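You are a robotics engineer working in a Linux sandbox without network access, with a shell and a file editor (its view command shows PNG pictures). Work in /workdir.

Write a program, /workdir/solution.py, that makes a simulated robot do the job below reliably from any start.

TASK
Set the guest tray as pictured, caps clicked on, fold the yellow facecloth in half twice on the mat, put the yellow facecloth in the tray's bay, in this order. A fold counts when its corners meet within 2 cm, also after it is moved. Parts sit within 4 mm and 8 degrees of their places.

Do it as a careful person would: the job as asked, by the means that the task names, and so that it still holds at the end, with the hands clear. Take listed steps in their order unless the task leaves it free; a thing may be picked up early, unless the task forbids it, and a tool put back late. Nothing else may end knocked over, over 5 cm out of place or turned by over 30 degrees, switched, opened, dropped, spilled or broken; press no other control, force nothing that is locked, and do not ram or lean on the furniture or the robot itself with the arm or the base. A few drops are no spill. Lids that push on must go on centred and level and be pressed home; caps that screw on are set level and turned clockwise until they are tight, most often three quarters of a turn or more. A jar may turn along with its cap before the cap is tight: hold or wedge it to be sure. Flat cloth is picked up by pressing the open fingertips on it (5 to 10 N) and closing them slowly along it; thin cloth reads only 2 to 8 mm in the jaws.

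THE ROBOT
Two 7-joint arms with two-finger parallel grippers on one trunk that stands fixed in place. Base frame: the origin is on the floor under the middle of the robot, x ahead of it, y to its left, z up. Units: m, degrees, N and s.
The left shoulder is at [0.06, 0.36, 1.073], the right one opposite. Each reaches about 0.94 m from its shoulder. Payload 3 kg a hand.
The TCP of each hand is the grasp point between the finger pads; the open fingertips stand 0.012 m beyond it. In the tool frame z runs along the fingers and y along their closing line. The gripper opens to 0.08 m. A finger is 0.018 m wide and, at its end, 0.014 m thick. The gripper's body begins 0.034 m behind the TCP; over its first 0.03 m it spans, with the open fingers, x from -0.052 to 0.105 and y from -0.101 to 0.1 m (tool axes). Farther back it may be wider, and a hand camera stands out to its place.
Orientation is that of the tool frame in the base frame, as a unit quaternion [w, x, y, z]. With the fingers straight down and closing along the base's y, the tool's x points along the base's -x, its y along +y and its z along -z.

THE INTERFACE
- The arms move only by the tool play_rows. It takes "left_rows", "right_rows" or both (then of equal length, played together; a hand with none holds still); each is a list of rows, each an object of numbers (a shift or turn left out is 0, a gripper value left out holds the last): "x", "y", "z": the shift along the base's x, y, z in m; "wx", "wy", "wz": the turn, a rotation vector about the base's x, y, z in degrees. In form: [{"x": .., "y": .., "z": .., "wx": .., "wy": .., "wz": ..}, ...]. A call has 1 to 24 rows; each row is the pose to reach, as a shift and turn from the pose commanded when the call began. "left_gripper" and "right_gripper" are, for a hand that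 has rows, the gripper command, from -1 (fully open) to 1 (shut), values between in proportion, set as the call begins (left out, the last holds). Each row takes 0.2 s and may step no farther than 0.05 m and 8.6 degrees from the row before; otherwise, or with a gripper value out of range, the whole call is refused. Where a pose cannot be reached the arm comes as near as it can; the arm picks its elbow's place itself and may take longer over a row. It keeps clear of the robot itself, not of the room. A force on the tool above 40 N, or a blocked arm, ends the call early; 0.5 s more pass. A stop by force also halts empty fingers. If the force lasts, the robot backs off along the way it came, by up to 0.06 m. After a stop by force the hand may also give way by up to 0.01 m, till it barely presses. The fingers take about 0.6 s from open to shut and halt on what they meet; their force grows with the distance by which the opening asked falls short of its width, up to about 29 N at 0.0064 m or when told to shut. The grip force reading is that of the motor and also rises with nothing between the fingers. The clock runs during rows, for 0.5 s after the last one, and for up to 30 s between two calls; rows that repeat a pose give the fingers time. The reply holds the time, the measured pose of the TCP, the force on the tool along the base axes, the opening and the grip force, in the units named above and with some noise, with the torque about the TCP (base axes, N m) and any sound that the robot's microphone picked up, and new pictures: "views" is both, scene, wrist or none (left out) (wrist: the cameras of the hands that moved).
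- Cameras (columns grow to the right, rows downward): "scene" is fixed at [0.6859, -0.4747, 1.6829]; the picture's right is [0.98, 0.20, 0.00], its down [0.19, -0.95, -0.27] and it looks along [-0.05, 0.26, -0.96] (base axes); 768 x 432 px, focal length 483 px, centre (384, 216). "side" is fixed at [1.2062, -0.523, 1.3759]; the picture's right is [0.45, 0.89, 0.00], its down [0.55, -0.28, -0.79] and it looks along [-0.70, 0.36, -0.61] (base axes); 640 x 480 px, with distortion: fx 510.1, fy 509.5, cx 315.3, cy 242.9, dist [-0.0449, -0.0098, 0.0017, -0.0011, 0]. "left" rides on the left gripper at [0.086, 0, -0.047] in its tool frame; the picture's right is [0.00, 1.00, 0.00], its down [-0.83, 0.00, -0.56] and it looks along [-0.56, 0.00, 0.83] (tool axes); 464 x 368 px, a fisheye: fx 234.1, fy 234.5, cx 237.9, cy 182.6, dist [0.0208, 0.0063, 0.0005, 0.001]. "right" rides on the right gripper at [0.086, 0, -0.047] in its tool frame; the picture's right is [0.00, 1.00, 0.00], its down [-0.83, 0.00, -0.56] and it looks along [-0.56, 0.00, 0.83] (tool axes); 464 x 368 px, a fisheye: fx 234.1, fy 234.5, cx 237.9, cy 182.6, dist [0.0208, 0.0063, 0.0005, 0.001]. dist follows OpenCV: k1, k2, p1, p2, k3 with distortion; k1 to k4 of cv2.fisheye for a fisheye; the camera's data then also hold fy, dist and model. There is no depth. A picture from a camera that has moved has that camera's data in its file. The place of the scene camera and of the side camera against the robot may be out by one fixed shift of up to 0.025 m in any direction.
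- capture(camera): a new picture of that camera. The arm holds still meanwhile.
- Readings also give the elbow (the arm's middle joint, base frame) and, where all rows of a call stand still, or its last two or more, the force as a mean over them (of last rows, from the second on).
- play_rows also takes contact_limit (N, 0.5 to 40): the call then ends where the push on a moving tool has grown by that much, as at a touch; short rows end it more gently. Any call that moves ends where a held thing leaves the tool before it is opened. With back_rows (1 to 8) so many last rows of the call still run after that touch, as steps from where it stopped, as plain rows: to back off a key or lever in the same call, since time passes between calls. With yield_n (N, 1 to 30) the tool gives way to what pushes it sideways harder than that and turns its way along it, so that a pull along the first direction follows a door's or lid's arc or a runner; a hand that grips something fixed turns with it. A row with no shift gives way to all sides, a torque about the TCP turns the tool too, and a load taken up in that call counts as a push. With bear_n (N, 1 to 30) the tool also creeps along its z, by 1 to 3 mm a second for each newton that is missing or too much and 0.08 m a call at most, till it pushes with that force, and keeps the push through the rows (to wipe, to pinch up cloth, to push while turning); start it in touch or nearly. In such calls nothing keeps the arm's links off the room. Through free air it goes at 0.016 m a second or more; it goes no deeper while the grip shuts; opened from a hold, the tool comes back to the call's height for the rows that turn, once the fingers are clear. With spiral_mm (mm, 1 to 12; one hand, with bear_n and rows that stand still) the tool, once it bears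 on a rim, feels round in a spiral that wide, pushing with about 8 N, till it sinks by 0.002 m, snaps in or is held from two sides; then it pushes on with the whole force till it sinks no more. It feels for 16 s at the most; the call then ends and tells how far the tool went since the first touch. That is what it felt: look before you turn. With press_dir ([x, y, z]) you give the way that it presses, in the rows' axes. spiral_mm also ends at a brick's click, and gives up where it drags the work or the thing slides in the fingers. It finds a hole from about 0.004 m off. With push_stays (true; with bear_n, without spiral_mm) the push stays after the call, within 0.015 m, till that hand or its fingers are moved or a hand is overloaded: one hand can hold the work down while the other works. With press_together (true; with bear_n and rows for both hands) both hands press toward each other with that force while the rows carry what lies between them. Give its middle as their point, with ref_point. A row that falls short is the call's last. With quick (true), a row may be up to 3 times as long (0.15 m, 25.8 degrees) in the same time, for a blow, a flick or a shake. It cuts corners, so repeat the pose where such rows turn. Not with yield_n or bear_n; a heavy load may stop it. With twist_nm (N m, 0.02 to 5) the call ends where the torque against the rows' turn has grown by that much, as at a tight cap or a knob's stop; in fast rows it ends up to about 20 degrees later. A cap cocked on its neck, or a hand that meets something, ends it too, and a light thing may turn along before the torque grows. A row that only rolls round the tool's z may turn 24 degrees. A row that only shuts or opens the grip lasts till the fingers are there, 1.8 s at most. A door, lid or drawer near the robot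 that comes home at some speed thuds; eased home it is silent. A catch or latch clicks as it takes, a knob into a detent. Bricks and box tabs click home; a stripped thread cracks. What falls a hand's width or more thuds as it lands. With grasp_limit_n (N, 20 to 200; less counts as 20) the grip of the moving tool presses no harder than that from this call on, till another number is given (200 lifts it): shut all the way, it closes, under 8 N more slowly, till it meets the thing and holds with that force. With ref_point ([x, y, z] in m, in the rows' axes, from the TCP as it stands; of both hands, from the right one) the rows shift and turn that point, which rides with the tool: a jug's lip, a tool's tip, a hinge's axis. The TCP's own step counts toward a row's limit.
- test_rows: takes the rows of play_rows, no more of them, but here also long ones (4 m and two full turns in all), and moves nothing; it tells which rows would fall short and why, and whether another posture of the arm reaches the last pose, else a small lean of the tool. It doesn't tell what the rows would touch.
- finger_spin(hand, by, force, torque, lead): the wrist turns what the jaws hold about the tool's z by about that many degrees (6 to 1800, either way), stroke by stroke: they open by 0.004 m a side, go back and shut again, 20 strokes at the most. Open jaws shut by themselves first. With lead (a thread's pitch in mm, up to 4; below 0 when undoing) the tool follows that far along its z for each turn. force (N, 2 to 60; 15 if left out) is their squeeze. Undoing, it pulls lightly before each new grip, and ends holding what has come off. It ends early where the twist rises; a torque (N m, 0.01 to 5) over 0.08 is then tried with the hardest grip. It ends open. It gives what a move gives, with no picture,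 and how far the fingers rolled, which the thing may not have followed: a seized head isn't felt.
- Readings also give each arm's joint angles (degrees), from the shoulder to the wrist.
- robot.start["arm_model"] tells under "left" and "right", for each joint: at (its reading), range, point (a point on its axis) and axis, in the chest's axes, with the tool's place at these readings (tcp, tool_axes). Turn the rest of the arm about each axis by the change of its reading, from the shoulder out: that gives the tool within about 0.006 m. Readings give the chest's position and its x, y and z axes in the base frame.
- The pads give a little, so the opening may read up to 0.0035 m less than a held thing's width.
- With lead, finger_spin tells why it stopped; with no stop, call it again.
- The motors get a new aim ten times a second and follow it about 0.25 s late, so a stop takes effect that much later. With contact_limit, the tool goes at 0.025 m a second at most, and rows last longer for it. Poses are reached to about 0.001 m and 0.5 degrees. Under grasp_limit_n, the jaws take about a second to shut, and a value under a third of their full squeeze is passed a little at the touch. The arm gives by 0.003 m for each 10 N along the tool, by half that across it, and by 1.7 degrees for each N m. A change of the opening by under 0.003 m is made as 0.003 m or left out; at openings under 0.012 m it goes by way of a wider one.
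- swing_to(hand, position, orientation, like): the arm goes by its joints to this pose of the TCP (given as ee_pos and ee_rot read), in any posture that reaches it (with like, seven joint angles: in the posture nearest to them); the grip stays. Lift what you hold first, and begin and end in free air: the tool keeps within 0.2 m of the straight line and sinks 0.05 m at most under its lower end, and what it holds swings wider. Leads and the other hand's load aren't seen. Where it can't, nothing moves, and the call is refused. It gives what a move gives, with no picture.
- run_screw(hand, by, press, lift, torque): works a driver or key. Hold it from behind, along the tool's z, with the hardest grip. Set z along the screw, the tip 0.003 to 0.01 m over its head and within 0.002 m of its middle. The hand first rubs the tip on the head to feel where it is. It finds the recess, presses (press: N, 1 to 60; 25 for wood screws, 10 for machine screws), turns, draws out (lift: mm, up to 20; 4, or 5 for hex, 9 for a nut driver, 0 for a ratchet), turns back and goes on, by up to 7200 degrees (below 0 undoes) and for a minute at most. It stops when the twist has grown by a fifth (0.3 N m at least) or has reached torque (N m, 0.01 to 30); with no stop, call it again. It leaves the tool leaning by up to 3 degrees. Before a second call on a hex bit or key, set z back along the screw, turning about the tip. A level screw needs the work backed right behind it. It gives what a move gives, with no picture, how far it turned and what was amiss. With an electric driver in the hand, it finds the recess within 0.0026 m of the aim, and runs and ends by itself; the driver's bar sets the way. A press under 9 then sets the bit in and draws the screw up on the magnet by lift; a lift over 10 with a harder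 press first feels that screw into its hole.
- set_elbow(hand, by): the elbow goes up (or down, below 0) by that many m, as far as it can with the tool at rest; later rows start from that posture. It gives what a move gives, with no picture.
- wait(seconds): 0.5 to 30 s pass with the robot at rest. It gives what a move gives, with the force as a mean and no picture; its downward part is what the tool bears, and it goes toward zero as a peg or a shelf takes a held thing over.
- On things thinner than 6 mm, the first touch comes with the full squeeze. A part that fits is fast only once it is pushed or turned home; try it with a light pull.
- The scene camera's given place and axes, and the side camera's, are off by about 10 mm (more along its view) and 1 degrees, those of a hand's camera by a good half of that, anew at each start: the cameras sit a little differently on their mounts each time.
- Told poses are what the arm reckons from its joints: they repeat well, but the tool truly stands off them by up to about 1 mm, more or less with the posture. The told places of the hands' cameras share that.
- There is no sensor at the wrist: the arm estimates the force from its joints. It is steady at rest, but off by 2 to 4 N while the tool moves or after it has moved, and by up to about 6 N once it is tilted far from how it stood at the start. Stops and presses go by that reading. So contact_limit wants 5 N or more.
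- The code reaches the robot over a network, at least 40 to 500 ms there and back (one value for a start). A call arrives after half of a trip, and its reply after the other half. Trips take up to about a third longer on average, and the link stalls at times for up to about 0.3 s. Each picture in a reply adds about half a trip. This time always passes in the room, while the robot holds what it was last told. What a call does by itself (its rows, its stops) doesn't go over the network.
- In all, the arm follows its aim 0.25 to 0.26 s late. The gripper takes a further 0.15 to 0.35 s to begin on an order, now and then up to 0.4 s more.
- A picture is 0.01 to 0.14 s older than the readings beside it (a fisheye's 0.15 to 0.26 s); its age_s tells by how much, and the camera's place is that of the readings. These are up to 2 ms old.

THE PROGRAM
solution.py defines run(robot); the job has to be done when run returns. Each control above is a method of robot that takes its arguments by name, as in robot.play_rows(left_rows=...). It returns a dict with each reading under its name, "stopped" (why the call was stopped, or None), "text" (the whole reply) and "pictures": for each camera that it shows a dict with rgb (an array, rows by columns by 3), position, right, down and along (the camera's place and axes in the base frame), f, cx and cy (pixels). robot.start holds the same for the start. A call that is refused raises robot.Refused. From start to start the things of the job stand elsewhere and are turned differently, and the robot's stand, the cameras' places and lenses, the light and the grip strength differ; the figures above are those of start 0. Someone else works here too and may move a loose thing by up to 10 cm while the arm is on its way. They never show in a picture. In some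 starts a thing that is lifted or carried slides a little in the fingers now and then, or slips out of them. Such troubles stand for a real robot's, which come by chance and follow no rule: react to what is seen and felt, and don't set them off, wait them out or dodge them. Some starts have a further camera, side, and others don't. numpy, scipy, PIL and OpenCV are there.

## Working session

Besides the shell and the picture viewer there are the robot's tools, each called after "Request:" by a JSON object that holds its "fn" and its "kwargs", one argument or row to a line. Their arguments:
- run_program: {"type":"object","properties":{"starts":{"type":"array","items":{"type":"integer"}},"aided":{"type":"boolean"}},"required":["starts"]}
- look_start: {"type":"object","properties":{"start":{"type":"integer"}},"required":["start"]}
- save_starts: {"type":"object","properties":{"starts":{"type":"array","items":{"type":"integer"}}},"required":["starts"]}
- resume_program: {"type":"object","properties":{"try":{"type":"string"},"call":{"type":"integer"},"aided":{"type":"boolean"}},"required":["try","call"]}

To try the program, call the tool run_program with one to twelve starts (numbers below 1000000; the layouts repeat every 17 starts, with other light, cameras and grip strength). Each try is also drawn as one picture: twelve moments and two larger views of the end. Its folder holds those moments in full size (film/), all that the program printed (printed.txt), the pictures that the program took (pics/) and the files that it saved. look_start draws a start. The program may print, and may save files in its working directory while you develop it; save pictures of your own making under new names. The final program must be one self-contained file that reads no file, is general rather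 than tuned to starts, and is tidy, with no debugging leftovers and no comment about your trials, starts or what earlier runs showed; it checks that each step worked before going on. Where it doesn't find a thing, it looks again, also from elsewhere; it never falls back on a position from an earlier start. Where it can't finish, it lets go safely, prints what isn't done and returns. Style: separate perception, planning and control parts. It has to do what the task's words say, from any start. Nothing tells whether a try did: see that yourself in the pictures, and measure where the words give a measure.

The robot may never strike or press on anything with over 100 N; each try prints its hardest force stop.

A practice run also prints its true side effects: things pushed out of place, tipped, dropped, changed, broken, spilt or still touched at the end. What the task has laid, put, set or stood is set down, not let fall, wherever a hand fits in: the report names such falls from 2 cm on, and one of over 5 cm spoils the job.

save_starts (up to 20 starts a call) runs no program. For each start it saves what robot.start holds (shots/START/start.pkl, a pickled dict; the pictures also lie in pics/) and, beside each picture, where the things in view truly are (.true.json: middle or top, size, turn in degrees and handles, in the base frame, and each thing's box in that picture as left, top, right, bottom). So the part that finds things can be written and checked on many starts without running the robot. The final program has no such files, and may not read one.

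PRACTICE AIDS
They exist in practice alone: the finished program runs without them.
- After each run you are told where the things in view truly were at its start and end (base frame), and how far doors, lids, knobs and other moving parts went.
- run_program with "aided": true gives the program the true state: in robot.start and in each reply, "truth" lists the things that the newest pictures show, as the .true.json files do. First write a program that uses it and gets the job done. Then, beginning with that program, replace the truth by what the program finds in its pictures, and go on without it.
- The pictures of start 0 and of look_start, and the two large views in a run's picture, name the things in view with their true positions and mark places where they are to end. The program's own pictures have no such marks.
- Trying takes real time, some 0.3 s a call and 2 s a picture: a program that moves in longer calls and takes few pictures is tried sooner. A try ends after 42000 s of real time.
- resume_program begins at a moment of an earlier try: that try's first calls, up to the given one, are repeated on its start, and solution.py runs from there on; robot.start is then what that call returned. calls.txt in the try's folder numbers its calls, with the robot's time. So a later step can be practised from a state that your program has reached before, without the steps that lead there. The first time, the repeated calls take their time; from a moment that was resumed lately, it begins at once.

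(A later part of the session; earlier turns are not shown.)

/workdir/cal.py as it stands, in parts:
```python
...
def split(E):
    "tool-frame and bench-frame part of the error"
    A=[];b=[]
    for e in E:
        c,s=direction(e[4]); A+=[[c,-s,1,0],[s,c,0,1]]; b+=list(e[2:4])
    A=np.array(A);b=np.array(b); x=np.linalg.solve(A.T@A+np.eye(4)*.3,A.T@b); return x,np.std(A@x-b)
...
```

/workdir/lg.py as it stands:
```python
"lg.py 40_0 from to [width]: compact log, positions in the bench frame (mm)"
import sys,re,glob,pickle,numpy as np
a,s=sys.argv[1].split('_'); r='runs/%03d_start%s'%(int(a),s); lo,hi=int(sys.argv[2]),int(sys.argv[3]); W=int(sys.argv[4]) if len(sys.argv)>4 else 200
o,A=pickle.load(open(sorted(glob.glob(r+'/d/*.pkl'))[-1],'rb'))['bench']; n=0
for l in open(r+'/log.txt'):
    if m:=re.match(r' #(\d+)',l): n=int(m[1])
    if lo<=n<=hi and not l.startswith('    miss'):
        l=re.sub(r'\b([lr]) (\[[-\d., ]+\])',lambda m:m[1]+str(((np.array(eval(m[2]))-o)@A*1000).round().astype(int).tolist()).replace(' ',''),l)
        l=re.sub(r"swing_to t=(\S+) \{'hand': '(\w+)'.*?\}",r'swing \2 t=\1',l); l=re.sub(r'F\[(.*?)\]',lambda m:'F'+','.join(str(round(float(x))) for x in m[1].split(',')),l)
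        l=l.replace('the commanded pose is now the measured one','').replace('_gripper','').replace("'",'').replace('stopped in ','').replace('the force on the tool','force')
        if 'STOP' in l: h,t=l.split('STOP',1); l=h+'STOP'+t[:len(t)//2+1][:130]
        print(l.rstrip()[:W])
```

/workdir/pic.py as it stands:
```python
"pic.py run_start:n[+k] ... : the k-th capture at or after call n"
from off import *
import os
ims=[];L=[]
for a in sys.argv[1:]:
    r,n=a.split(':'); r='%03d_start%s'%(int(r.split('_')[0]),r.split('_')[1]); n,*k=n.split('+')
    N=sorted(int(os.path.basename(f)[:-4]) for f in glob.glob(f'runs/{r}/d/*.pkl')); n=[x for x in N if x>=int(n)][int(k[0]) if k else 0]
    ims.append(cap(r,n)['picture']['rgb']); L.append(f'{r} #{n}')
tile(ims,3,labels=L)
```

```bash
cd /workdir && python lg.py 44_88 114 122 200; echo; python lg.py 44_88 68 74 200; echo; python lg.py 44_101 176 200 200
```

```text
 #114 capture right inspect teal bottle
> tray share 0.8913
> CHECK tray  err mm [ 0.9 -0.1 -0.6] yaw -0.1 tilt est 0.6 true None
> see_placed teal bottle 1.0000 [-0.    -0.001] -0.0000
> CHECK placed teal bottle err mm [ 1.  -0.1 -0.7] yaw -80.1 tilt est 0.6 true 0
> move pink bottle True [ 0.     0.     0.055 75.     0.     0.   ] 0.0520 [0.0805 0.1274]
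 #115 n=15 t=261.7 {right: -0.3} r[357,-190,135] F-2,1,0 w51.7 g0
 #116 capture right move pink bottle
> CHECK seen pink bottle err mm [ 0.  -1.2 -0. ] yaw -60.1 tilt est 0.0 true 0
 #117 n=4 t=266.2 {contact_limit: 10} r[357,-192,55] F-2,0,1 w51.7 g0
 #118 n=5 t=268.5 {right: 1.0} r[357,-192,55] F-3,-1,2 w29.2 g42
 #119 n=1 t=269.4  r[357,-192,55] F-3,-1,2 w29.2 g42
 #120 n=12 t=271.6  r[347,-103,92] F-1,2,1 w0.0 g33 STOP row 7 (right hand): the held thing left the tool;
> dropped pink bottle
 #121 n=5 t=273.9 {right: 0.075} r[347,-103,92] F-1,2,1 w37.0 g0  heard: thud, thud
 #122 n=3 t=275.2  r[347,-103,137] F-2,0,0 w37.0 g0

 #68 n=10 t=151.3 {right: -0.3} r[223,-69,135] F-2,1,0 w52.1 g0
 #69 capture right move teal bottle
> CHECK seen teal bottle err mm [ 0.8 -0.9 -0. ] yaw -19.1 tilt est 0.0 true 0
 #70 n=4 t=156.2 {contact_limit: 10} r[223,-69,55] F-2,0,2 w52.1 g0
 #71 n=5 t=158.3 {right: 1.0} r[223,-69,55] F-2,1,2 w29.4 g42
 #72 n=1 t=159.2  r[223,-69,55] F-2,1,3 w29.4 g42
 #73 n=15 t=161.2  r[169,7,92] F-2,0,1 w0.0 g30 STOP row 7 (right hand): the held thing left the tool;
> dropped teal bottle
 #74 n=5 t=163.4 {right: 0.075} r[169,7,92] F-2,0,0 w37.0 g0

 #176 n=3 t=379.6  r[160,129,126] F0,0,0 w31.2 g0
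 #177 n=5 t=381.6 {right: 1.0} r[160,129,126] F0,0,0 w0.0 g30
 #178 n=1 t=382.4  r[160,129,126] F0,0,0 w0.0 g30
 #179 n=2 t=383.8 {contact_limit: 7} r[160,128,105] F-1,0,2 w0.0 g30
 #180 n=10 t=386.4 {bear_n: 30} r[161,130,101] F-10,-3,29 w0.0 g30
> gap after push -0.0037
 #181 n=3 t=387.6  r[160,128,113] F0,1,-1 w0.0 g30
 #182 n=12 t=390.7 {right: -1.0} r[62,135,167] F-1,0,1 w79.5 g0
 #183 capture right gap after push -0.0037
> tray share 0.5289
> CHECK tray  err mm [ 0.2 -0.4 -0.6] yaw 0.1 tilt est 0.6 true None
> M no move orange cap
 #184 n=10 t=394.0 {right: -1.0} r[39,-86,183] F2,1,-1 w79.5 g0
 #185 capture right M no move orange cap
 #186 n=6 t=396.0 {right: -1.0} r[158,-91,183] F0,1,1 w79.5 g0
 #187 capture right M no move orange cap
 #188 n=9 t=398.6 {right: -1.0} r[294,-125,183] F-1,1,0 w79.5 g0
 #189 capture right M no move orange cap
 #190 n=6 t=400.6 {right: -1.0} r[422,-121,183] F-1,1,-1 w79.5 g0
 #191 capture right M no move orange cap
> tray share 0.4277
> tray share 0.3516
> tray share 0.3308
> tray share 0.3286
> seek orange cap
 #192 n=16 t=406.1 {right: -1.0} r[42,98,141] F-2,0,1 w79.5 g0
 #193 capture right seek orange cap
 #194 n=19 t=410.8 {right: -1.0} r[59,54,147] F1,1,0 w79.5 g0
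 #195 capture right seek orange cap
 #196 n=19 t=415.4 {right: -1.0} r[2,73,148] F-1,-1,0 w79.5 g0
 #197 capture right seek orange cap
> mouth orange cap 0.0964 0.4000
> M tumbled orange cap 0.1700 [-0.036  0.022  0.025] 32
 #198 n=17 t=419.9 {right: -1.0} r[110,111,148] F-1,0,0 w79.5 g0
 #199 n=17 t=423.9 {right: -1.0} r[204,145,142] F-1,0,1 w79.5 g0
 #200 capture right M tumbled orange cap
```

```bash
cd /workdir && python lg.py 44_101 165 176 220; python lg.py 44_101 236 262 200 | grep -v "CHECK tray\|tray share"; python pic.py 44_101:170 44_101:183 44_101:224 44_101:250 44_101:256 44_101:300
```

```text
 #165 n=13 t=357.5 {right: -0.15} r[68,-189,96] F0,0,1 w45.8 g0
 #166 capture right move orange cap
> CHECK seen orange cap err mm [-0.4 -0.7  0.5] yaw -39.0 tilt est 0.0 true 0
 #167 n=4 t=361.9 {contact_limit: 10} r[69,-187,19] F-2,-2,6 w45.9 g0
 #168 n=5 t=363.9 {right: 1.0} r[69,-189,19] F-4,0,9 w21.0 g41
 #169 n=1 t=364.7  r[69,-189,19] F-3,0,9 w21.0 g41
 #170 n=12 t=368.0  r[146,-52,34] F-2,-1,-1 w20.6 g41
 #171 n=12 t=371.0  r[161,127,129] F-1,0,0 w20.6 g41
> CHECK held orange cap err mm [13.4 -8.5 -6. ] yaw -24.1 tilt est 0.4 true 56
 #172 capture right move orange cap
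> tray stays 0.5015 [-0.0002 -0.      0.    ]
 #173 n=2 t=373.4 {contact_limit: 7} r[161,128,100] F-1,0,1 w20.3 g41 STOP row 2 (right hand): force changed by as much as was asked; the commanded pose now lies on the rows line, as far along as the tool
> gap 0.0042
 #174 n=8 t=375.6 {bear_n: 28} r[160,129,98] F-12,-2,27 w14.4 g41
> gap after press 0.0023
 #175 n=5 t=378.4 {right: 0.225} r[160,130,98] F-1,-1,0 w31.2 g0
 #176 n=3 t=379.6  r[160,129,126] F0,0,0 w31.2 g0
 #236 capture right seek soap dish
 #237 n=19 t=499.6 {right: -1.0} r[511,-57,147] F0,0,-1 w80.0 g0
 #238 capture right seek soap dish
 #239 n=19 t=504.3 {right: -1.0} r[475,-13,147] F-1,0,1 w80.0 g0
 #240 capture right seek soap dish
> M tumbled soap dish 1.0000 [ 0.529 -0.008 -0.002] 1
> CHECK tumbled soap dish err mm [-0.6 -0.1  0.5] yaw 0.1 tilt est 0.0 true 0
> move soap dish False [ -0.0173  -0.0235   0.0215 180.     -15.       0.    ] 0.0170 [0.34  0.042]
 #241 n=16 t=509.2 {right: 0.575} r[472,-43,147] F0,1,1 w17.1 g0
 #242 n=16 t=513.0 {right: 0.575} r[511,-30,102] F0,0,0 w17.1 g0
 #243 capture right move soap dish
> CHECK seen soap dish err mm [-0.1 -1.   0.5] yaw 0.5 tilt est 0.0 true 0
 #244 n=5 t=517.1 {contact_limit: 10} r[511,-32,22] F0,1,1 w17.1 g0
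 #245 n=5 t=519.1 {right: 1.0} r[511,-32,22] F0,1,2 w2.2 g41
 #246 n=1 t=519.9  r[511,-32,22] F0,1,1 w2.2 g41
 #247 n=15 t=523.6  r[317,59,44] F0,-1,-1 w2.2 g41
 #248 n=2 t=525.2 {contact_limit: 7} r[317,59,22] F-2,0,4 w2.2 g41
 #249 n=5 t=527.2 {right: 0.75} r[317,59,20] F-1,0,1 w10.2 g0
 #250 n=3 t=528.5  r[317,60,65] F-1,0,0 w10.2 g0
> move soap dish True [  0.       0.       0.0245 270.       0.       0.    ] 0.0800 [0.0645 0.0397]
 #251 n=18 t=532.8 {right: -1.0} r[340,42,105] F-1,1,-1 w79.7 g0
 #252 capture right move soap dish
> CHECK seen soap dish err mm [ 0.7 -0.3  0.5] yaw 0.6 tilt est 0.0 true 0
 #253 n=5 t=536.9 {contact_limit: 10} r[342,42,24] F-2,-1,1 w79.7 g0
 #254 n=5 t=538.9 {right: 1.0} r[342,42,24] F-2,0,2 w69.3 g41
 #255 n=1 t=539.7  r[342,42,24] F-2,-1,2 w69.3 g41
 #256 n=17 t=543.8  r[65,39,61] F0,0,0 w69.3 g41
> CHECK held soap dish err mm [-0.7 -1.   0.4] yaw 0.3 tilt est 0.5 true 0
 #257 capture right move soap dish
> tray stays 0.3136 [ 0.     -0.0005  0.    ]
 #258 n=2 t=545.5 {contact_limit: 7} r[65,40,50] F1,0,2 w69.3 g41 STOP row 2 (right hand): force changed by as much as was asked; the commanded pose now lies on the rows line, as far along as the tool
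> gap 0.0170
 #259 n=3 t=562.7 {bear_n: 9, spiral_mm: 4} r[64,42,46] F2,-1,8 w69.3 g41  the right tool went since the first touch: [0.0006, 0.0023, -0.003]
> gap after spiral 0.0125
 #260 n=13 t=566.1  r[61,134,162] F-1,0,-1 w69.3 g41
 #261 capture right gap after spiral 0.0125
 #262 n=12 t=569.7  r[65,40,61] F-1,1,0 w69.3 g40
> CHECK held soap dish err mm [-0.4 -1.5 -2.5] yaw 0.2 tilt est 0.3 true 2
```

View /workdir/v/a.png

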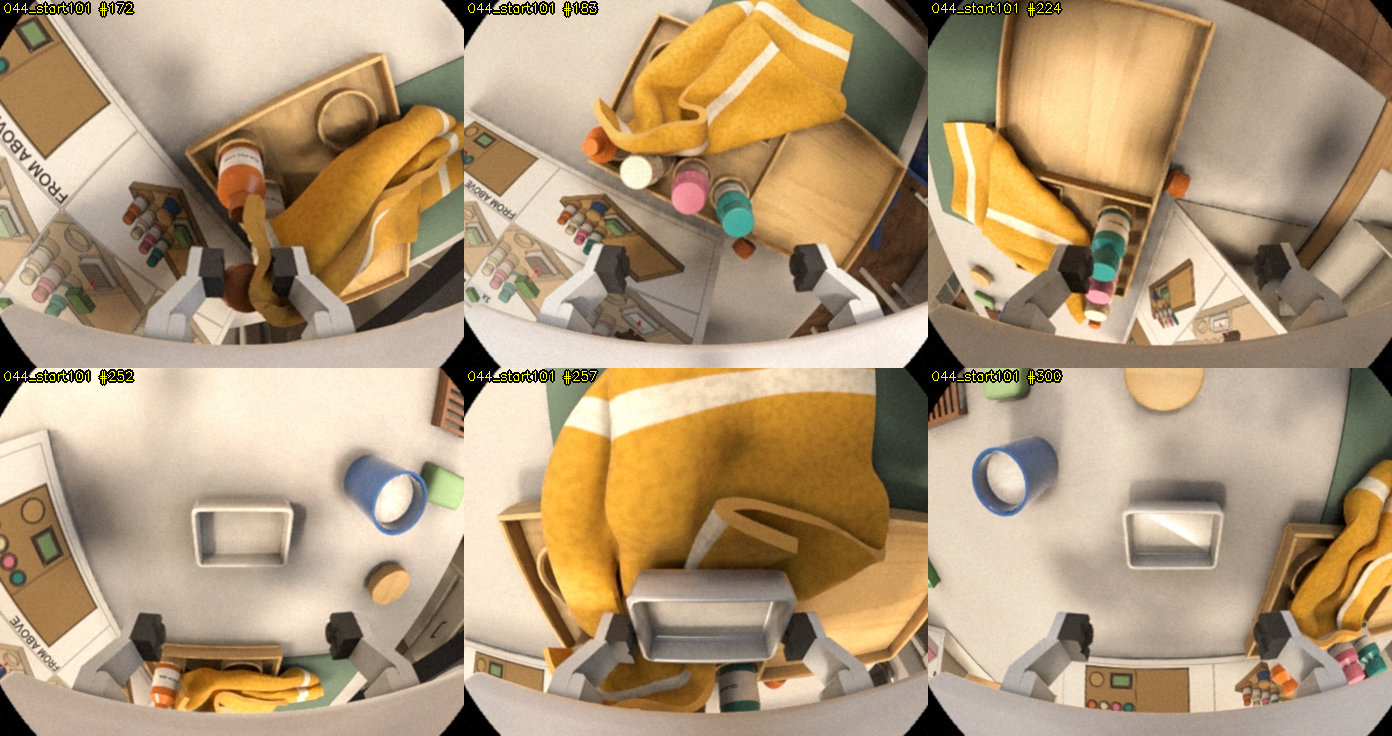

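```bash
cd /workdir && grep -n "moved\|> cloth" runs/044_start101/log.txt | head -5; cat > a29.py <<'E'
import glob,re,collections,numpy as np
W=collections.defaultdict(list)
for r in sorted(glob.glob('runs/04[1-4]*')):
    L=open(r+'/log.txt').read().split('\n'); cur=None
    for i,l in enumerate(L):
        m=re.match(r'> move (.*) (True|False) \[(.*?)\] (\S+)',l)
        if m: cur=(m[1].split()[-1],m[4]) if m[2]=='True' else None
        if cur and "'right_gripper': 1.0" in l:
            w=float(re.search(r' w([\d.]+)',l)[1]); W[cur].append(w); cur=None
for k,v in sorted(W.items()):
    v=np.sort(v); v=v[v>1]; print(k,len(v),v[:4],np.median(v),v[-3:])
E
python a29.py; cat a19.py; cat src/f_rig.py | sed -n 1,160p
```

```text
49:> cloth 502 333 [-0.118 -0.082] [0.11  0.056]
73:> cloth 447 0 [-0.094 -0.214] [ 0.068 -0.064]
('bottle', '0.0520') 202 [28.6 28.7 28.7 28.7] 29.3 [30.1 30.1 30.1]
('cap', '0.0460') 190 [21.  22.7 22.7 22.7] 23.1 [23.5 23.5 23.6]
('dish', '0.0800') 75 [69. 69. 69. 69.] 69.3 [69.5 69.5 69.6]
('lid', '0.0680') 47 [44.3 44.3 44.3 44.4] 44.7 [45.1 45.1 45.1]
('pot', '0.0660') 62 [42.5 42.6 42.6 42.6] 43.25 [44.1 44.1 44.2]
('rest', '0.0710') 5 [60.7 60.8 60.8 60.8] 60.8 [60.8 60.8 60.9]
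('rest', '0.0780') 41 [60.7 60.7 60.7 60.7] 60.9 [61.2 61.3 61.3]
('soap', '0.0590') 8 [49.  49.1 49.1 49.1] 49.2 [49.3 49.3 49.3]
('soap', '0.0660') 50 [48.8 48.8 48.8 48.8] 49.150000000000006 [49.4 49.4 49.6]
import glob,re
for n in (33,40,41,42,43):
    out=[]
    for r in sorted(glob.glob(f'runs/{n:03d}_start*')):
        L=[l for l in open(r+'/log.txt') if l.startswith(' #')]
        P=[(i,l) for i,l in enumerate(L) if 'grasp_limit_n' in l and 'bear_n' in l]
        S=[int(re.search(r'limit at (\d+) N',l).group(1)) for i,l in P if 'passed its limit' in l]
        out.append('%s:%d%s'%(r[14:],len(P),S or ''))
    print(n,*out)


# ======================================================================================
# Control: the arms
# ======================================================================================

ROWS_PER_CALL = 20


class Rig:
    """Both arms and the cameras, addressed in the bench frame."""

    def __init__(self, robot):
        self.robot = robot
        self.reading = robot.start
        self.bench = Frame.level(0, 0, 0, 0)
        self.mounts, self.greys = {}, {}
        self.snaps = 0
        self._aims = {}

    def shoulder(self, side):
        chest = Frame(np.array(self.reading["chest position"]), np.array(self.reading["chest axes"]).T)
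        return self.bench.local(chest(self.robot.start["arm_model"][side]["point"][0]))

    def frame(self, side):
        w, x, y, z = self.reading[side + "_ee_rot"]
        axes = Rotation.from_quat([x, y, z, w]).as_matrix()
        return self.bench.inverse() @ Frame(np.array(self.reading[side + "_ee_pos"]), axes)

    def pose(self, side):
        """The measured pose, its yaw unwound as far as the wrist is."""
        frame = self.frame(side)
        outward = heading(frame.origin - self.shoulder(side))
        return frame.hand_pose(outward - HANDED[side] * self.reading[side + "_joint angles"][6])

    def width(self, side):
        return self.reading[side + "_gripper_width"]

    def holds_something(self, side):
        return self.width(side) > 0.001 and self.reading[side + "_finger_force"] > 10

    def force(self, side):
        return np.array(self.reading[side + "_force"]) @ self.bench.axes

    def look(self, camera):
        picture = self.robot.capture(camera=camera)["pictures"][camera]
        return View(picture, self.bench, self.mounts.get(camera), self.greys.get(camera))

    def _aim(self, side):
        """The frame that the hand was last told to take, in the bench frame."""
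        return self.bench.inverse() @ self._aims[side] if side in self._aims else self.frame(side)

    def _rows(self, side, poses):
        """The poses as shifts and turns from the hand's aim; turns run on beyond half a circle."""
        rows, first, turn = [], self._aim(side), np.zeros(3)
        for goal in map(Frame.of_hand, poses):
            short = Rotation.from_matrix(goal.axes @ first.axes.T).as_rotvec(degrees=True)
            turn = min((short, short * (1 - 360 / max(length(short), 1e-9))), key=lambda way: length(way - turn))
            values = [*self.bench.axes @ (goal.origin - first.origin), *self.bench.axes @ turn]
            rows.append(dict(zip(("x", "y", "z", "wx", "wy", "wz"), map(float, values))))
        return rows

    def _call(self, paths, **arguments):
        """One call of rows; a hand that ends far from its aim is reckoned from where it stands."""
        self.reading = self.robot.play_rows(**{side + "_rows": self._rows(side, path) for side, path in paths.items()}, **arguments)
        stopped = self.reading["stopped"] or ("out of reach" if "out of reach" in self.reading["text"] else None)
        self.snaps += any(entry.startswith("heard") and ("snap" in entry or "click" in entry)
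                          for entry in self.reading["text"].splitlines())
        for side, path in paths.items():
            aim = Frame.of_hand(path[-1])
            miss = aim.inverse() @ self.frame(side)
            MISS(side, self.frame(side).origin - aim.origin, np.degrees(Rotation.from_matrix(miss.axes).as_rotvec()))
            self._aims[side] = self.bench @ aim
            if stopped or length(miss.origin) > 0.0025 or Rotation.from_matrix(miss.axes).magnitude() > 0.025:
                del self._aims[side]
        return stopped

    def can(self, routes):
        """Whether the hands named can go through these poses together."""
        rows = {side + "_rows": self._rows(side, line(self.pose(side), route[0], 4) + route[1:]) for side, route in routes.items()}
        try:
            return "fall short" not in self.robot.test_rows(**rows)["text"]
        except self.robot.Refused:
            return False

    def play(self, paths, openings=None, **options):
        """Run a list of poses for each hand named, one pose a row. Returns why it stopped, or None."""
        count = len(next(iter(paths.values())))
        size = int(np.ceil(count / np.ceil(count / ROWS_PER_CALL)))
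        grips = {side + "_gripper": float(np.clip(1 - 2 * opening / FULL_OPENING, -1, 1)) for side, opening in (openings or {}).items()}
        for first in range(0, count, size):
            if stopped := self._call({side: path[first:first + size] for side, path in paths.items()}, **grips, **options):
                return stopped
        return None

    def move_both(self, routes, openings=None, step=0.04, hold=0, **options):
        """Take each hand named along straight legs through its poses, all in step."""
        now = {side: self.pose(side) for side in routes}
        paths = {side: [] for side in routes}
        for leg in zip(*routes.values()):
            count = max(steps_between(now[side], goal, step) for side, goal in zip(routes, leg))
            for side, goal in zip(routes, leg):
                paths[side] += line(now[side], goal, count)
                now[side] = goal
        return self.play({side: path + [path[-1]] * hold for side, path in paths.items()}, openings, **options)

    def move(self, side, *route, opening=None, **options):
        return self.move_both({side: route}, None if opening is None else {side: opening}, **options)

    def stay(self, sides, rows, opening=None, **options):
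        """Hold the pose for some rows, to work the fingers or to press."""
        openings = None if opening is None else {side: opening for side in sides}
        return self.play({side: [self._aim(side).hand_pose(0)] * rows for side in sides}, openings, **options)

    def bear(self, sides, depth, press):
        """Creep down, by about that depth, until the fingertips rest on something with that force."""
        for rows in (5 + int(depth / 0.004), 4, 4, 4, 4, 4):
            heights = [self.pose(side)[2] for side in sides]
            if self.stay(sides, rows, bear_n=press) or np.allclose([self.pose(side)[2] for side in sides], heights, atol=0.001):
                return

    def grip(self, sides, opening=0.0, **options):
        """Work the fingers and wait until they have come to rest."""
        self.stay(sides, 5, opening, **options)
        for _ in range(3):
            before = [self.width(side) for side in sides]
            if all(abs(width - opening) < 0.002 and opening for width in before):
                break
            self.stay(sides, 1, **options)
            if np.allclose([self.width(side) for side in sides], before, atol=0.0005):
                break

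    def is_twisted(self, side):
        """Whether the arm has drifted far out of its natural, elbow-up posture."""
        joints = self.reading[side + "_joint angles"]
        return abs(joints[2]) > 55 or abs(joints[4]) > 120

    def swing(self, side, hand_pose):
        """Go by the joints to a pose in free air, ending in the natural posture."""
        outward, goal = heading(hand_pose[:2] - self.shoulder(side)[:2]), self.bench @ Frame.of_hand(hand_pose)
        x, y, z, w = Rotation.from_matrix(goal.axes).as_quat()
        like = [HANDED[side] * wrap(outward + self.bench.yaw), 10, 0, 120, 0, 50, HANDED[side] * (outward - hand_pose[3])]
        with suppress(self.robot.Refused):
            self.reading = self.robot.swing_to(hand=side, position=goal.origin.tolist(), orientation=[w, x, y, z], like=like)
            self._aims.pop(side, None)

    def straighten(self, side):
        """Bring the elbow back up where it has drifted aside, into the other arm's way."""
        if abs(self.reading[side + "_joint angles"][2]) > 10:
            NOTE("straighten", side, self.reading[side + "_joint angles"])
            self.swing(side, self.pose(side))
            NOTE("straightened", side, self.reading[side + "_joint angles"])

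    def untwist(self, side):
        """Rise into free air and swing back to the natural posture."""
        now = self.pose(side)
        self.move(side, Arm(self.shoulder(side), side).within_reach(at_height(now, max(now[2], 0.25))))
        outward = heading(now[:2] - self.shoulder(side)[:2])
        xy = self.shoulder(side)[:2] + 0.55 * direction(outward)
        self.swing(side, pose(xy, max(now[2], 0.32), wrap(now[3], outward + HANDED[side] * 50)))
```

```bash
cd /workdir && sed -i 's/for n in (33,40,41,42,43)/for n in (40,41,42,43,44)/' a19.py && python a19.py; grep -h -B2 -A3 "passed its limit at [6-9][0-9] N" runs/044_start{86,93,99}/log.txt | grep -v miss | cut -c1-330 | head -30
```

```text
40 0:30[49] 1:16[40] 10:19 12:28 13:12[40] 14:14 16:15 2:12 3:11[40] 7:10 8:47 9:24
41 34:79[50] 38:25[40] 39:76[40] 40:61[40] 42:73[40, 46, 63, 40, 40, 50] 43:71 44:63 45:69 47:73 48:43 49:77[55] 50:65[49]
42 51:29 52:46[40, 50] 54:54 56:53[40, 50] 57:45 58:45 59:45[40] 60:47 61:48 62:44 63:44 64:52[40, 40]
43 68:45[71] 69:25 70:35 71:40 72:46 73:44[62, 59, 54] 74:33[67] 76:36[65, 46, 40] 77:44 79:40[52] 80:44[45] 83:47[65]
44 100:44[40, 50, 40, 40] 101:46 85:50[50, 43] 86:48[73, 62, 40] 87:42[40] 88:44[40] 90:43[41, 47] 92:47[40, 41, 46] 93:22[78] 95:42[40, 40, 40] 98:47 99:48[79, 57, 87]
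 #474 n=8 t=997.7 {'left_gripper': 1.0, 'right_gripper': 1.0, 'bear_n': 8, 'grasp_limit_n': 29} l [0.3163, -0.0344, 0.7645] F[-0.4, 2.6, 3.8] w4.8 g22 r [0.3129, -0.2662, 0.7577] F[1.0, 0.8, 1.4] w5.6 g0 STOP stopped in row 1 (right hand): the force on the tool passed its limit at 73 N (the readings are from after the stop); the
 #475 n=1 t=998.5  l [0.3163, -0.0344, 0.7643] F[-0.2, 1.9, 3.3] w4.8 g22 r [0.3131, -0.266, 0.7577] F[1.2, 1.1, 1.5] w3.1 g22  stops so far: 1, the hardest at 73 N
--
 #518 n=8 t=1082.3 {'left_gripper': 1.0, 'right_gripper': 1.0, 'bear_n': 8, 'grasp_limit_n': 29} l [0.3227, -0.023, 0.762] F[-2.6, 1.5, 5.6] w11.5 g22 r [0.3101, -0.2612, 0.7577] F[0.4, -1.0, 0.7] w24.1 g0 STOP stopped in row 1 (right hand): the force on the tool passed its limit at 62 N (the readings are from after the stop); t
 #519 n=1 t=1083.2  l [0.3226, -0.023, 0.7622] F[-1.4, 1.2, 5.7] w11.8 g22 r [0.3092, -0.2613, 0.7576] F[-0.3, 0.6, 1.5] w24.1 g0  stops so far: 2, the hardest at 73 N
--
 #347 n=8 t=793.0 {'left_gripper': 1.0, 'right_gripper': 1.0, 'bear_n': 8, 'grasp_limit_n': 29} l [0.4632, -0.0604, 0.7598] F[-2.7, 0.2, 1.5] w21.2 g0 r [0.3192, -0.1982, 0.7555] F[0.3, -0.2, 0.3] w20.2 g0 STOP stopped in row 1 (right hand): the force on the tool passed its limit at 78 N (the readings are from after the stop); t
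 #348 n=1 t=795.1  l [0.4632, -0.0607, 0.7585] F[-3.5, 5.0, 2.9] w4.3 g27 r [0.3195, -0.1985, 0.7555] F[1.2, -1.2, -1.2] w4.1 g28  stops so far: 2, the hardest at 78 N
--
 #414 n=4 t=937.4 {'bear_n': 8} r [0.3232, -0.272, 0.7564] F[0.0, 1.0, 5.6] w44.2 g0  
 #415 n=8 t=939.1 {'right_gripper': 1.0, 'bear_n': 8, 'grasp_limit_n': 29} r [0.3286, -0.2786, 0.7586] F[6.7, -11.0, -2.6] w8.6 g12 STOP stopped in row 1 (right hand): the force on the tool passed its limit at 79 N (the readings are from after the stop); the commanded pose is now the measured one stops so far: 1, the hardest at 
 #416 n=1 t=940.0  r [0.3293, -0.2802, 0.7587] F[6.4, -11.1, 2.3] w5.2 g27  stops so far: 1, the hardest at 79 N
--
 #884 n=8 t=1960.8 {'left_gripper': 1.0, 'right_gripper': 1.0, 'bear_n': 8, 'grasp_limit_n': 29} l [0.4886, -0.0839, 0.7621] F[-1.9, 2.2, 3.9] w10.0 g0 r [0.324, -0.1631, 0.7554] F[0.1, -0.6, -1.3] w14.6 g0 STOP stopped in row 1 (right hand): the force on the tool passed its limit at 87 N (the readings are from after the stop); 
 #885 n=1 t=1961.7  l [0.4887, -0.0843, 0.7622] F[-1.1, 0.4, 4.1] w3.6 g34 r [0.3241, -0.1621, 0.7555] F[-0.6, 0.4, -1.6] w5.8 g32  stops so far: 3, the hardest at 87 N
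```

```bash
cd /workdir && for r in 041_start34 042_start51 043_start68; do echo == $r; grep -A9 "def press_and_shut\|def bear" runs/$r/solution.py | grep -v '"""' | cut -c1-160 | head -22; grep "^ONE_LAYER\|^EMPTY_WIDTH" runs/$r/solution.py; done
```

```text
== 041_start34
    def press_and_shut(self, sides, depth, nip):
        self.rig.stay(sides, 5 + int(depth / 0.004), bear_n=nip.press)
        if nip.sweep:
            start = self.worker.pose
            end = start + pose(nip.sweep * direction(start[3] + 90 * np.sign(start[5])), 0, 0)
            self.rig.play({HAND: line(start, end, 4)}, {HAND: 0.0}, bear_n=nip.press, grasp_limit_n=CLOTH_GRIP)
        self.rig.stay(sides, 4 if nip.sweep else 8, 0.0, bear_n=nip.press, grasp_limit_n=CLOTH_GRIP)
        self.rig.stay(sides, 1)
        NOTE("pinched", *[(side, self.rig.width(side), round(float(self.rig.pose(side)[2]), 4)) for side in sides])

ONE_LAYER = Nip(1, 0.044, 0.016, 8)
EMPTY_WIDTH, CLOTH_GRIP = 0.0015, 29
== 042_start51
    def bear(self, sides, depth, press):
        for rows in (5 + int(depth / 0.004), 4, 4, 4, 4, 4):
            heights = [self.pose(side)[2] for side in sides]
            if self.stay(sides, rows, bear_n=press) or np.allclose([self.pose(side)[2] for side in sides], heights, atol=0.001):
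                return

    def grip(self, sides, opening=0.0, **options):
        self.stay(sides, 5, opening, **options)
--
    def press_and_shut(self, sides, depth, nip):
        self.rig.bear(sides, depth, nip.press)
        if nip.sweep:
            start = self.worker.pose
            end = start + pose(nip.sweep * direction(start[3] + 90 * np.sign(start[5])), 0, 0)
            self.rig.play({HAND: line(start, end, 4)}, {HAND: 0.0}, bear_n=nip.press, grasp_limit_n=CLOTH_GRIP)
        self.rig.stay(sides, 4 if nip.sweep else 8, 0.0, bear_n=nip.press, grasp_limit_n=CLOTH_GRIP)
        self.rig.stay(sides, 1)
        NOTE("pinched", *[(side, self.rig.width(side), round(float(self.rig.pose(side)[2]), 4)) for side in sides])

ONE_LAYER = Nip(1, 0.044, 0.016, 8)
EMPTY_WIDTH, CLOTH_GRIP = 0.0015, 29
== 043_start68
    def bear(self, sides, depth, press):
        for rows in (5 + int(depth / 0.004), 4, 4, 4, 4, 4):
            heights = [self.pose(side)[2] for side in sides]
            if self.stay(sides, rows, bear_n=press) or np.allclose([self.pose(side)[2] for side in sides], heights, atol=0.001):
                return

    def grip(self, sides, opening=0.0, **options):
        self.stay(sides, 5, opening, **options)
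--
    def press_and_shut(self, sides, depth, nip):
        self.rig.bear(sides, depth, nip.press)
        if nip.sweep:
            start = self.worker.pose
            end = start + pose(nip.sweep * direction(start[3] + 90 * np.sign(start[5])), 0, 0)
            self.rig.play({HAND: line(start, end, 4)}, {HAND: 0.0}, bear_n=nip.press, grasp_limit_n=CLOTH_GRIP)
        self.rig.stay(sides, 4 if nip.sweep else 8, 0.0, bear_n=nip.press, grasp_limit_n=CLOTH_GRIP)
        self.rig.stay(sides, 1)
        NOTE("pinched", *[(side, self.rig.width(side), round(float(self.rig.pose(side)[2]), 4)) for side in sides])

ONE_LAYER = Nip(1, 0.044, 0.016, 8)
EMPTY_WIDTH, CLOTH_GRIP = 0.0015, 29
```

```bash
cd /workdir && cat > a30.py <<'E'
import glob,re,numpy as np,collections
D=[]
for n in (40,41,42,43,44):
    for r in sorted(glob.glob(f'runs/{n:03d}_start*')):
        L=[l for l in open(r+'/log.txt') if l.startswith((' #','> grip','> P {"k": "B','> pinched'))]; kind='?'
        for i,l in enumerate(L):
            if l.startswith('> grip'): kind='spread'
            if l.startswith('> P'): kind='fold'
            if l.startswith('> pinched'): kind='again'
            if 'grasp_limit_n' in l and 'bear_n' in l and 'n=8' in l:
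                H=lambda s:{m[0]:(np.array(m[1].split(','),float),np.array(m[2].split(','),float),float(m[3])) for m in re.findall(r' ([lr]) \[(.*?)\] F\[(.*?)\] w([\d.]+)',s)}
                a,b,c=H(L[i-1]),H(l),H(L[i+1]); m=re.search(r'\((.)\w+ hand\): the force on the tool passed its limit at (\d+)',l)
                for s in a:
                    if s in c: D.append((n,r[14:],kind,s,a[s][0][2]*1000-755,a[s][1][2],c[s][0][2]*1000-755,c[s][2],int(m[2]) if m and m[1]==s else 0,l.split()[0],a[s][0][:2]))
for n in (40,41,42,43,44):
    for k in('spread','fold','again'):
        d=[x for x in D if x[0]==n and x[2]==k]; print(n,k,len(d),[x[8] for x in d if x[8]])
z=np.array([x[4] for x in D]); F=np.array([x[8] for x in D]); w=np.array([x[7] for x in D]); sp=np.array([x[2]=='spread' for x in D])
for lo,hi in zip([-9,-1,0,1,2,3,4,5,7,10,15],[-1,0,1,2,3,4,5,7,10,15,99]):
    m=(z>=lo)&(z<hi)&sp; print(lo,hi,m.sum(),'empty %.2f'%(w[m]<1.5).mean(),sorted(F[m&(F>0)]))
for x in D:
    if x[8]>55: print(x[:4],np.round(x[4:9],1),x[9])
E
python a30.py
```

```text
40 spread 221 [40, 40, 40]
40 fold 0 []
40 again 101 [49]
41 spread 585 [40, 40, 40, 40, 46, 63, 40, 40, 55, 49]
41 fold 0 []
41 again 279 [50, 50]
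42 spread 439 [40, 50, 40, 50, 40, 40, 40]
42 fold 142 []
42 again 40 []
43 spread 388 [71, 62, 59, 67, 65, 40, 52, 45, 65]
43 fold 116 [54, 46]
43 again 42 []
44 spread 473 [40, 50, 40, 40, 50, 73, 62, 40, 40, 40, 41, 47, 40, 41, 46, 78, 40, 40, 79, 57, 87]
44 fold 114 []
44 again 45 [43, 40]
-9 -1 0 empty nan []
-1 0 2 empty 0.00 []
0 1 73 empty 0.01 [np.int64(40), np.int64(40), np.int64(40), np.int64(40), np.int64(40), np.int64(40), np.int64(40), np.int64(40), np.int64(40), np.int64(40), np.int64(40), np.int64(40), np.int64(40), np.int64(40), np.int64(40), np.int64(40), np.int64(40), np.int64(40), np.int64(40), np.int64(45), np.int64(46), np.int64(49), np.int64(63), np.int64(78), np.int64(87)]
1 2 14 empty 0.00 [np.int64(40), np.int64(40), np.int64(40), np.int64(40), np.int64(41), np.int64(79)]
2 3 81 empty 0.00 [np.int64(41), np.int64(46), np.int64(50), np.int64(59), np.int64(62), np.int64(65), np.int64(73)]
3 4 621 empty 0.02 [np.int64(47), np.int64(50), np.int64(50), np.int64(50), np.int64(52), np.int64(57), np.int64(62), np.int64(65), np.int64(67), np.int64(71)]
4 5 213 empty 0.02 [np.int64(55)]
5 7 524 empty 0.04 [np.int64(40)]
7 10 239 empty 0.17 []
10 15 206 empty 0.36 []
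15 99 133 empty 0.49 []
(41, '42', 'spread', 'l') [ 0.3 10.6  0.7 39.7 63. ] #858
(43, '68', 'spread', 'r') [ 3.4  8.   3.2  4.2 71. ] #686
(43, '73', 'spread', 'r') [ 3.6  7.3  3.7  4.8 62. ] #460
(43, '73', 'spread', 'r') [ 2.5 -1.5  2.5  3.1 59. ] #900
(43, '74', 'spread', 'r') [ 3.2  8.   3.5  4.6 67. ] #574
(43, '76', 'spread', 'r') [ 3.2  8.   3.7  4.2 65. ] #326
(43, '83', 'spread', 'r') [ 2.5  9.8  2.8  4.  65. ] #611
(44, '86', 'spread', 'r') [ 2.5  8.5  2.7  3.1 73. ] #474
(44, '86', 'spread', 'r') [ 2.7  8.5  2.6 24.1 62. ] #518
(44, '93', 'spread', 'r') [ 0.4  9.5  0.5  4.1 78. ] #347
(44, '99', 'spread', 'r') [ 1.4  5.6  3.7  5.2 79. ] #415
(44, '99', 'spread', 'r') [ 3.4  7.8  4.   3.6 57. ] #478
(44, '99', 'spread', 'r') [ 0.3  5.8  0.5  5.8 87. ] #884/workdir/a30.py:20: RuntimeWarning: Mean of empty slice.
  m=(z>=lo)&(z<hi)&sp; print(lo,hi,m.sum(),'empty %.2f'%(w[m]<1.5).mean(),sorted(F[m&(F>0)]))
numpy/_core/_methods.py:144: RuntimeWarning: invalid value encountered in scalar divide
  ret = ret.dtype.type(ret / rcount)
```

```bash
cd /workdir && cat > a31.py <<'E'
import glob,re,numpy as np,collections
D=[]
for n in (40,41,42,43,44):
    for r in sorted(glob.glob(f'runs/{n:03d}_start*')):
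        L=[l for l in open(r+'/log.txt') if l.startswith((' #','> grip','> pinched'))]; G=None
        for i,l in enumerate(L):
            if l.startswith('> grip'): G={m[0]:np.array(m[1].split(','),float) for m in re.findall(r"'(.)\w+', \[(.*?)\]",l)}
            if l.startswith('> pinched'): G=None
            if G and 'grasp_limit_n' in l and 'bear_n' in l and 'n=8' in l:
                H=lambda s:{m[0]:(np.array(m[1].split(','),float),np.array(m[2].split(','),float),float(m[3])) for m in re.findall(r' ([lr]) \[(.*?)\] F\[(.*?)\] w([\d.]+)',s)}
                a,b,c=H(L[i-1]),H(l),H(L[i+1]); m=re.search(r'\((.)\w+ hand\): the force on the tool passed its limit at (\d+)',l)
                for s in a:
                    if s in c: D.append((n,s=='r',len(G),G[s][0]*1000,G[s][1]*1000,G[s][3],G[s][4],a[s][0][2]*1000-755,b[s][2],int(m[2]) if m and m[1]==s else 0))
D=np.array(D,float); np.set_printoptions(suppress=True,precision=0,linewidth=200)
S=D[D[:,-1]>0]; S=S[np.argsort(S[:,3])]
for s in S: print(*s.round().astype(int),end=' | ' )
print()
for n in (40,41,42,43,44):
    d=D[(D[:,0]==n)&(D[:,1]==1)]; print(n,len(d),(d[:,3]<-120).mean().round(2),(d[:,4]<-130).mean().round(2))
for lo,hi in zip([-200,-150,-140,-130,-120,-110,-90,-50,0],[-150,-140,-130,-120,-110,-90,-50,0,200]):
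    print(lo,hi,[('%d/%d'%((m&(D[:,-1]>41)).sum(),m.sum())) for a,b in((-250,-160),(-160,-145),(-145,-130),(-130,-100),(-100,300)) for m in [(D[:,3]>=lo)&(D[:,3]<hi)&(D[:,4]>=a)&(D[:,4]<b)]])
E
python a31.py
```

```text
41 0 2 -134 99 -53 0 0 21 40 | 42 0 2 -131 95 -45 0 0 4 40 | 41 0 2 -128 98 -48 0 0 34 40 | 40 0 2 -128 98 -66 0 7 5 40 | 41 0 2 -123 77 -9 0 0 31 63 | 44 1 1 -122 86 128 0 0 7 40 | 44 1 2 -121 -111 54 0 0 3 40 | 41 0 2 -120 84 -15 0 1 4 40 | 43 1 2 -116 -122 54 -20 2 3 59 | 44 0 2 -112 97 -54 0 0 12 40 | 42 1 1 -112 80 136 0 0 16 40 | 42 1 1 -112 78 115 0 0 3 40 | 44 0 2 -112 86 -49 0 0 34 40 | 44 0 2 -109 81 -56 0 1 5 40 | 42 0 2 -109 81 -50 0 0 3 40 | 44 0 2 -109 90 -57 0 0 6 40 | 44 1 2 -107 -136 87 -20 3 24 62 | 44 1 2 -105 -141 45 -20 3 18 41 | 44 1 2 -105 -143 49 -20 3 32 50 | 42 0 2 -104 83 -48 0 0 30 40 | 43 1 1 -103 -158 49 -20 2 4 65 | 44 1 2 -102 -142 92 -20 2 6 73 | 41 0 2 -101 75 -57 0 0 17 49 | 41 0 2 -100 65 -21 0 0 5 46 | 44 1 2 -97 -134 43 0 0 20 78 | 44 1 1 -93 -149 45 -10 1 12 41 | 44 1 2 -92 -49 23 0 0 15 87 | 41 1 2 -92 -131 32 0 1 4 40 | 40 0 2 -91 87 -58 0 1 4 40 | 44 1 1 -90 -153 58 -10 1 9 79 | 43 0 2 -87 94 -28 0 0 4 45 | 44 1 2 -82 -130 28 -10 1 16 40 | 44 0 2 -78 91 -44 0 0 3 40 | 40 0 2 -75 112 -38 0 0 5 40 | 41 1 2 -71 -66 31 0 2 15 40 | 43 1 2 -64 -71 54 0 0 5 40 | 44 1 2 -61 -76 41 0 1 20 40 | 41 1 2 -60 -162 62 0 4 8 55 | 43 1 2 -47 -167 66 0 3 4 71 | 43 1 2 15 -157 82 0 3 4 65 | 44 1 2 49 -172 74 0 3 4 47 | 43 1 2 51 -157 81 0 4 5 62 | 42 1 2 56 -171 81 0 3 4 50 | 42 1 2 61 -171 78 0 3 4 50 | 44 1 2 68 -157 84 0 3 4 50 | 44 1 2 70 -55 141 0 3 4 46 | 41 0 2 72 63 -137 0 0 5 40 | 43 1 2 85 -47 140 0 3 4 67 | 43 1 2 100 18 164 0 4 5 52 | 44 1 2 113 -143 94 0 3 4 57 | 
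40 126 0.02 0.37
41 331 0.02 0.39
42 261 0.05 0.33
43 227 0.02 0.37
44 280 0.03 0.32
-200 -150 ['0/0', '0/0', '0/0', '0/0', '0/28']
-150 -140 ['0/0', '0/0', '0/0', '0/1', '0/14']
-140 -130 ['0/0', '0/0', '0/0', '0/0', '0/30']
-130 -120 ['0/0', '0/2', '0/4', '0/3', '1/56']
-120 -110 ['0/0', '0/2', '0/7', '1/11', '0/109']
-110 -90 ['0/6', '1/9', '4/92', '0/26', '3/263']
-90 -50 ['1/12', '1/15', '0/26', '0/18', '1/167']
-50 0 ['1/29', '0/32', '0/29', '0/11', '0/116']
0 200 ['3/58', '3/45', '1/76', '0/113', '3/696']
```

```bash
cd /workdir && python lg.py 44_99 879 885 170; python lg.py 44_93 343 348 170; python lg.py 44_99 411 416 170;  python lg.py 43_74 571 575 170; python pic.py 44_99:870 44_93:335 44_99:405 43_74:562 44_86:462 43_68:674
```

```text
 #879 n=11 t=1951.9 {left: -0.1} l[73,29,280] F0,-1,-1 w43.6 g0  stops so far: 2, the hardest at 79 N
 #880 n=5 t=1953.7  l[73,30,85] F-2,-1,-1 w43.6 g0 r[-91,-48,86] F-1,-1,-2 w44.0 g0  stops so far: 2, the hardest at 79 N
 #881 n=3 t=1955.0  l[73,29,45] F0,-1,0 w43.6 g0 r[-91,-48,46] F-2,1,-2 w44.0 g0  stops so far: 2, the hardest at 79 N
 #882 n=12 t=1958.1 {bear_n: 8} l[73,29,21] F-1,0,7 w43.6 g1 r[-91,-48,15] F-3,-1,10 w43.8 g0  stops so far: 2, the hardest at 79 N
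 #883 n=4 t=1959.6 {bear_n: 8} l[73,29,21] F-2,1,8 w43.8 g1 r[-91,-48,15] F-2,-1,6 w44.0 g0  stops so far: 2, the hardest at 79 N
 #884 n=8 t=1960.8 {left: 1.0, right: 1.0, bear_n: 8, grasp_limit_n: 29} l[73,31,22] F-2,2,4 w10.0 g0 r[-91,-48,15] F0,-1,-1 w14.6 g0 STOP row 1 (right hand): force passe
 #885 n=1 t=1961.7  l[73,30,22] F-1,0,4 w3.6 g34 r[-91,-47,15] F-1,0,-2 w5.8 g32  stops so far: 3, the hardest at 87 N
> pinched (left, 0.0036, 0.0222) (right, 0.0058, 0.0155)
 #343 n=5 t=785.3  l[49,2,86] F-1,1,-3 w43.6 g0 r[-97,-134,85] F0,-1,-1 w43.9 g0  stops so far: 1, the hardest at 40 N
 #344 n=3 t=786.9  l[49,3,46] F-2,0,-2 w43.6 g0 r[-97,-134,45] F1,-2,0 w43.9 g0  stops so far: 1, the hardest at 40 N
 #345 n=12 t=790.0 {bear_n: 8} l[49,2,18] F-3,3,8 w43.9 g1 r[-97,-133,16] F0,0,0 w43.9 g0  stops so far: 1, the hardest at 40 N
 #346 n=4 t=791.6 {bear_n: 8} l[49,2,18] F-3,3,7 w43.7 g1 r[-97,-133,15] F-1,-2,10 w43.9 g0  stops so far: 1, the hardest at 40 N
 #347 n=8 t=793.0 {left: 1.0, right: 1.0, bear_n: 8, grasp_limit_n: 29} l[47,4,20] F-3,0,2 w21.2 g0 r[-97,-134,15] F0,0,0 w20.2 g0 STOP row 1 (right hand): force passed i
 #348 n=1 t=795.1  l[47,4,18] F-4,5,3 w4.3 g27 r[-96,-134,15] F1,-1,-1 w4.1 g28  stops so far: 2, the hardest at 78 N
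> pinched (left, 0.0043, 0.0185) (right, 0.0041, 0.0155)
 #411 n=2 t=931.5  r[-89,-153,84] F1,0,-1 w44.0 g0
 #412 n=3 t=932.8  r[-90,-153,45] F-1,1,-2 w44.0 g0
 #413 n=12 t=935.9 {bear_n: 8} r[-92,-157,16] F-1,0,12 w44.2 g0
 #414 n=4 t=937.4 {bear_n: 8} r[-92,-157,16] F0,1,6 w44.2 g0
 #415 n=8 t=939.1 {right: 1.0, bear_n: 8, grasp_limit_n: 29} r[-87,-164,19] F7,-11,-3 w8.6 g12 STOP row 1 (right hand): force passed its limit at 79 N (the readings are f
 #416 n=1 t=940.0  r[-86,-166,19] F6,-11,2 w5.2 g27  stops so far: 1, the hardest at 79 N
> pinched (right, 0.0052, 0.0187)
 #571 n=3 t=1258.1  l[-81,95,45] F0,-2,0 w44.4 g0 r[85,-47,45] F2,-1,0 w45.1 g0
 #572 n=12 t=1261.2 {bear_n: 8} l[-81,95,19] F1,-1,7 w44.4 g0 r[85,-47,18] F0,-2,6 w45.1 g1
 #573 n=4 t=1262.7 {bear_n: 8} l[-81,95,19] F1,0,8 w44.4 g0 r[85,-47,18] F0,-2,8 w45.1 g1
 #574 n=8 t=1264.6 {left: 1.0, right: 1.0, bear_n: 8, grasp_limit_n: 29} l[-82,93,21] F2,-1,1 w4.6 g29 r[83,-47,21] F4,0,1 w4.2 g31 STOP row 1 (right hand): force passed 
 #575 n=1 t=1266.1  l[-82,93,20] F-1,-1,4 w4.9 g25 r[83,-47,18] F1,-2,4 w4.6 g25  stops so far: 1, the hardest at 67 N
> pinched (left, 0.0049, 0.02) (right, 0.0046, 0.0185)
```

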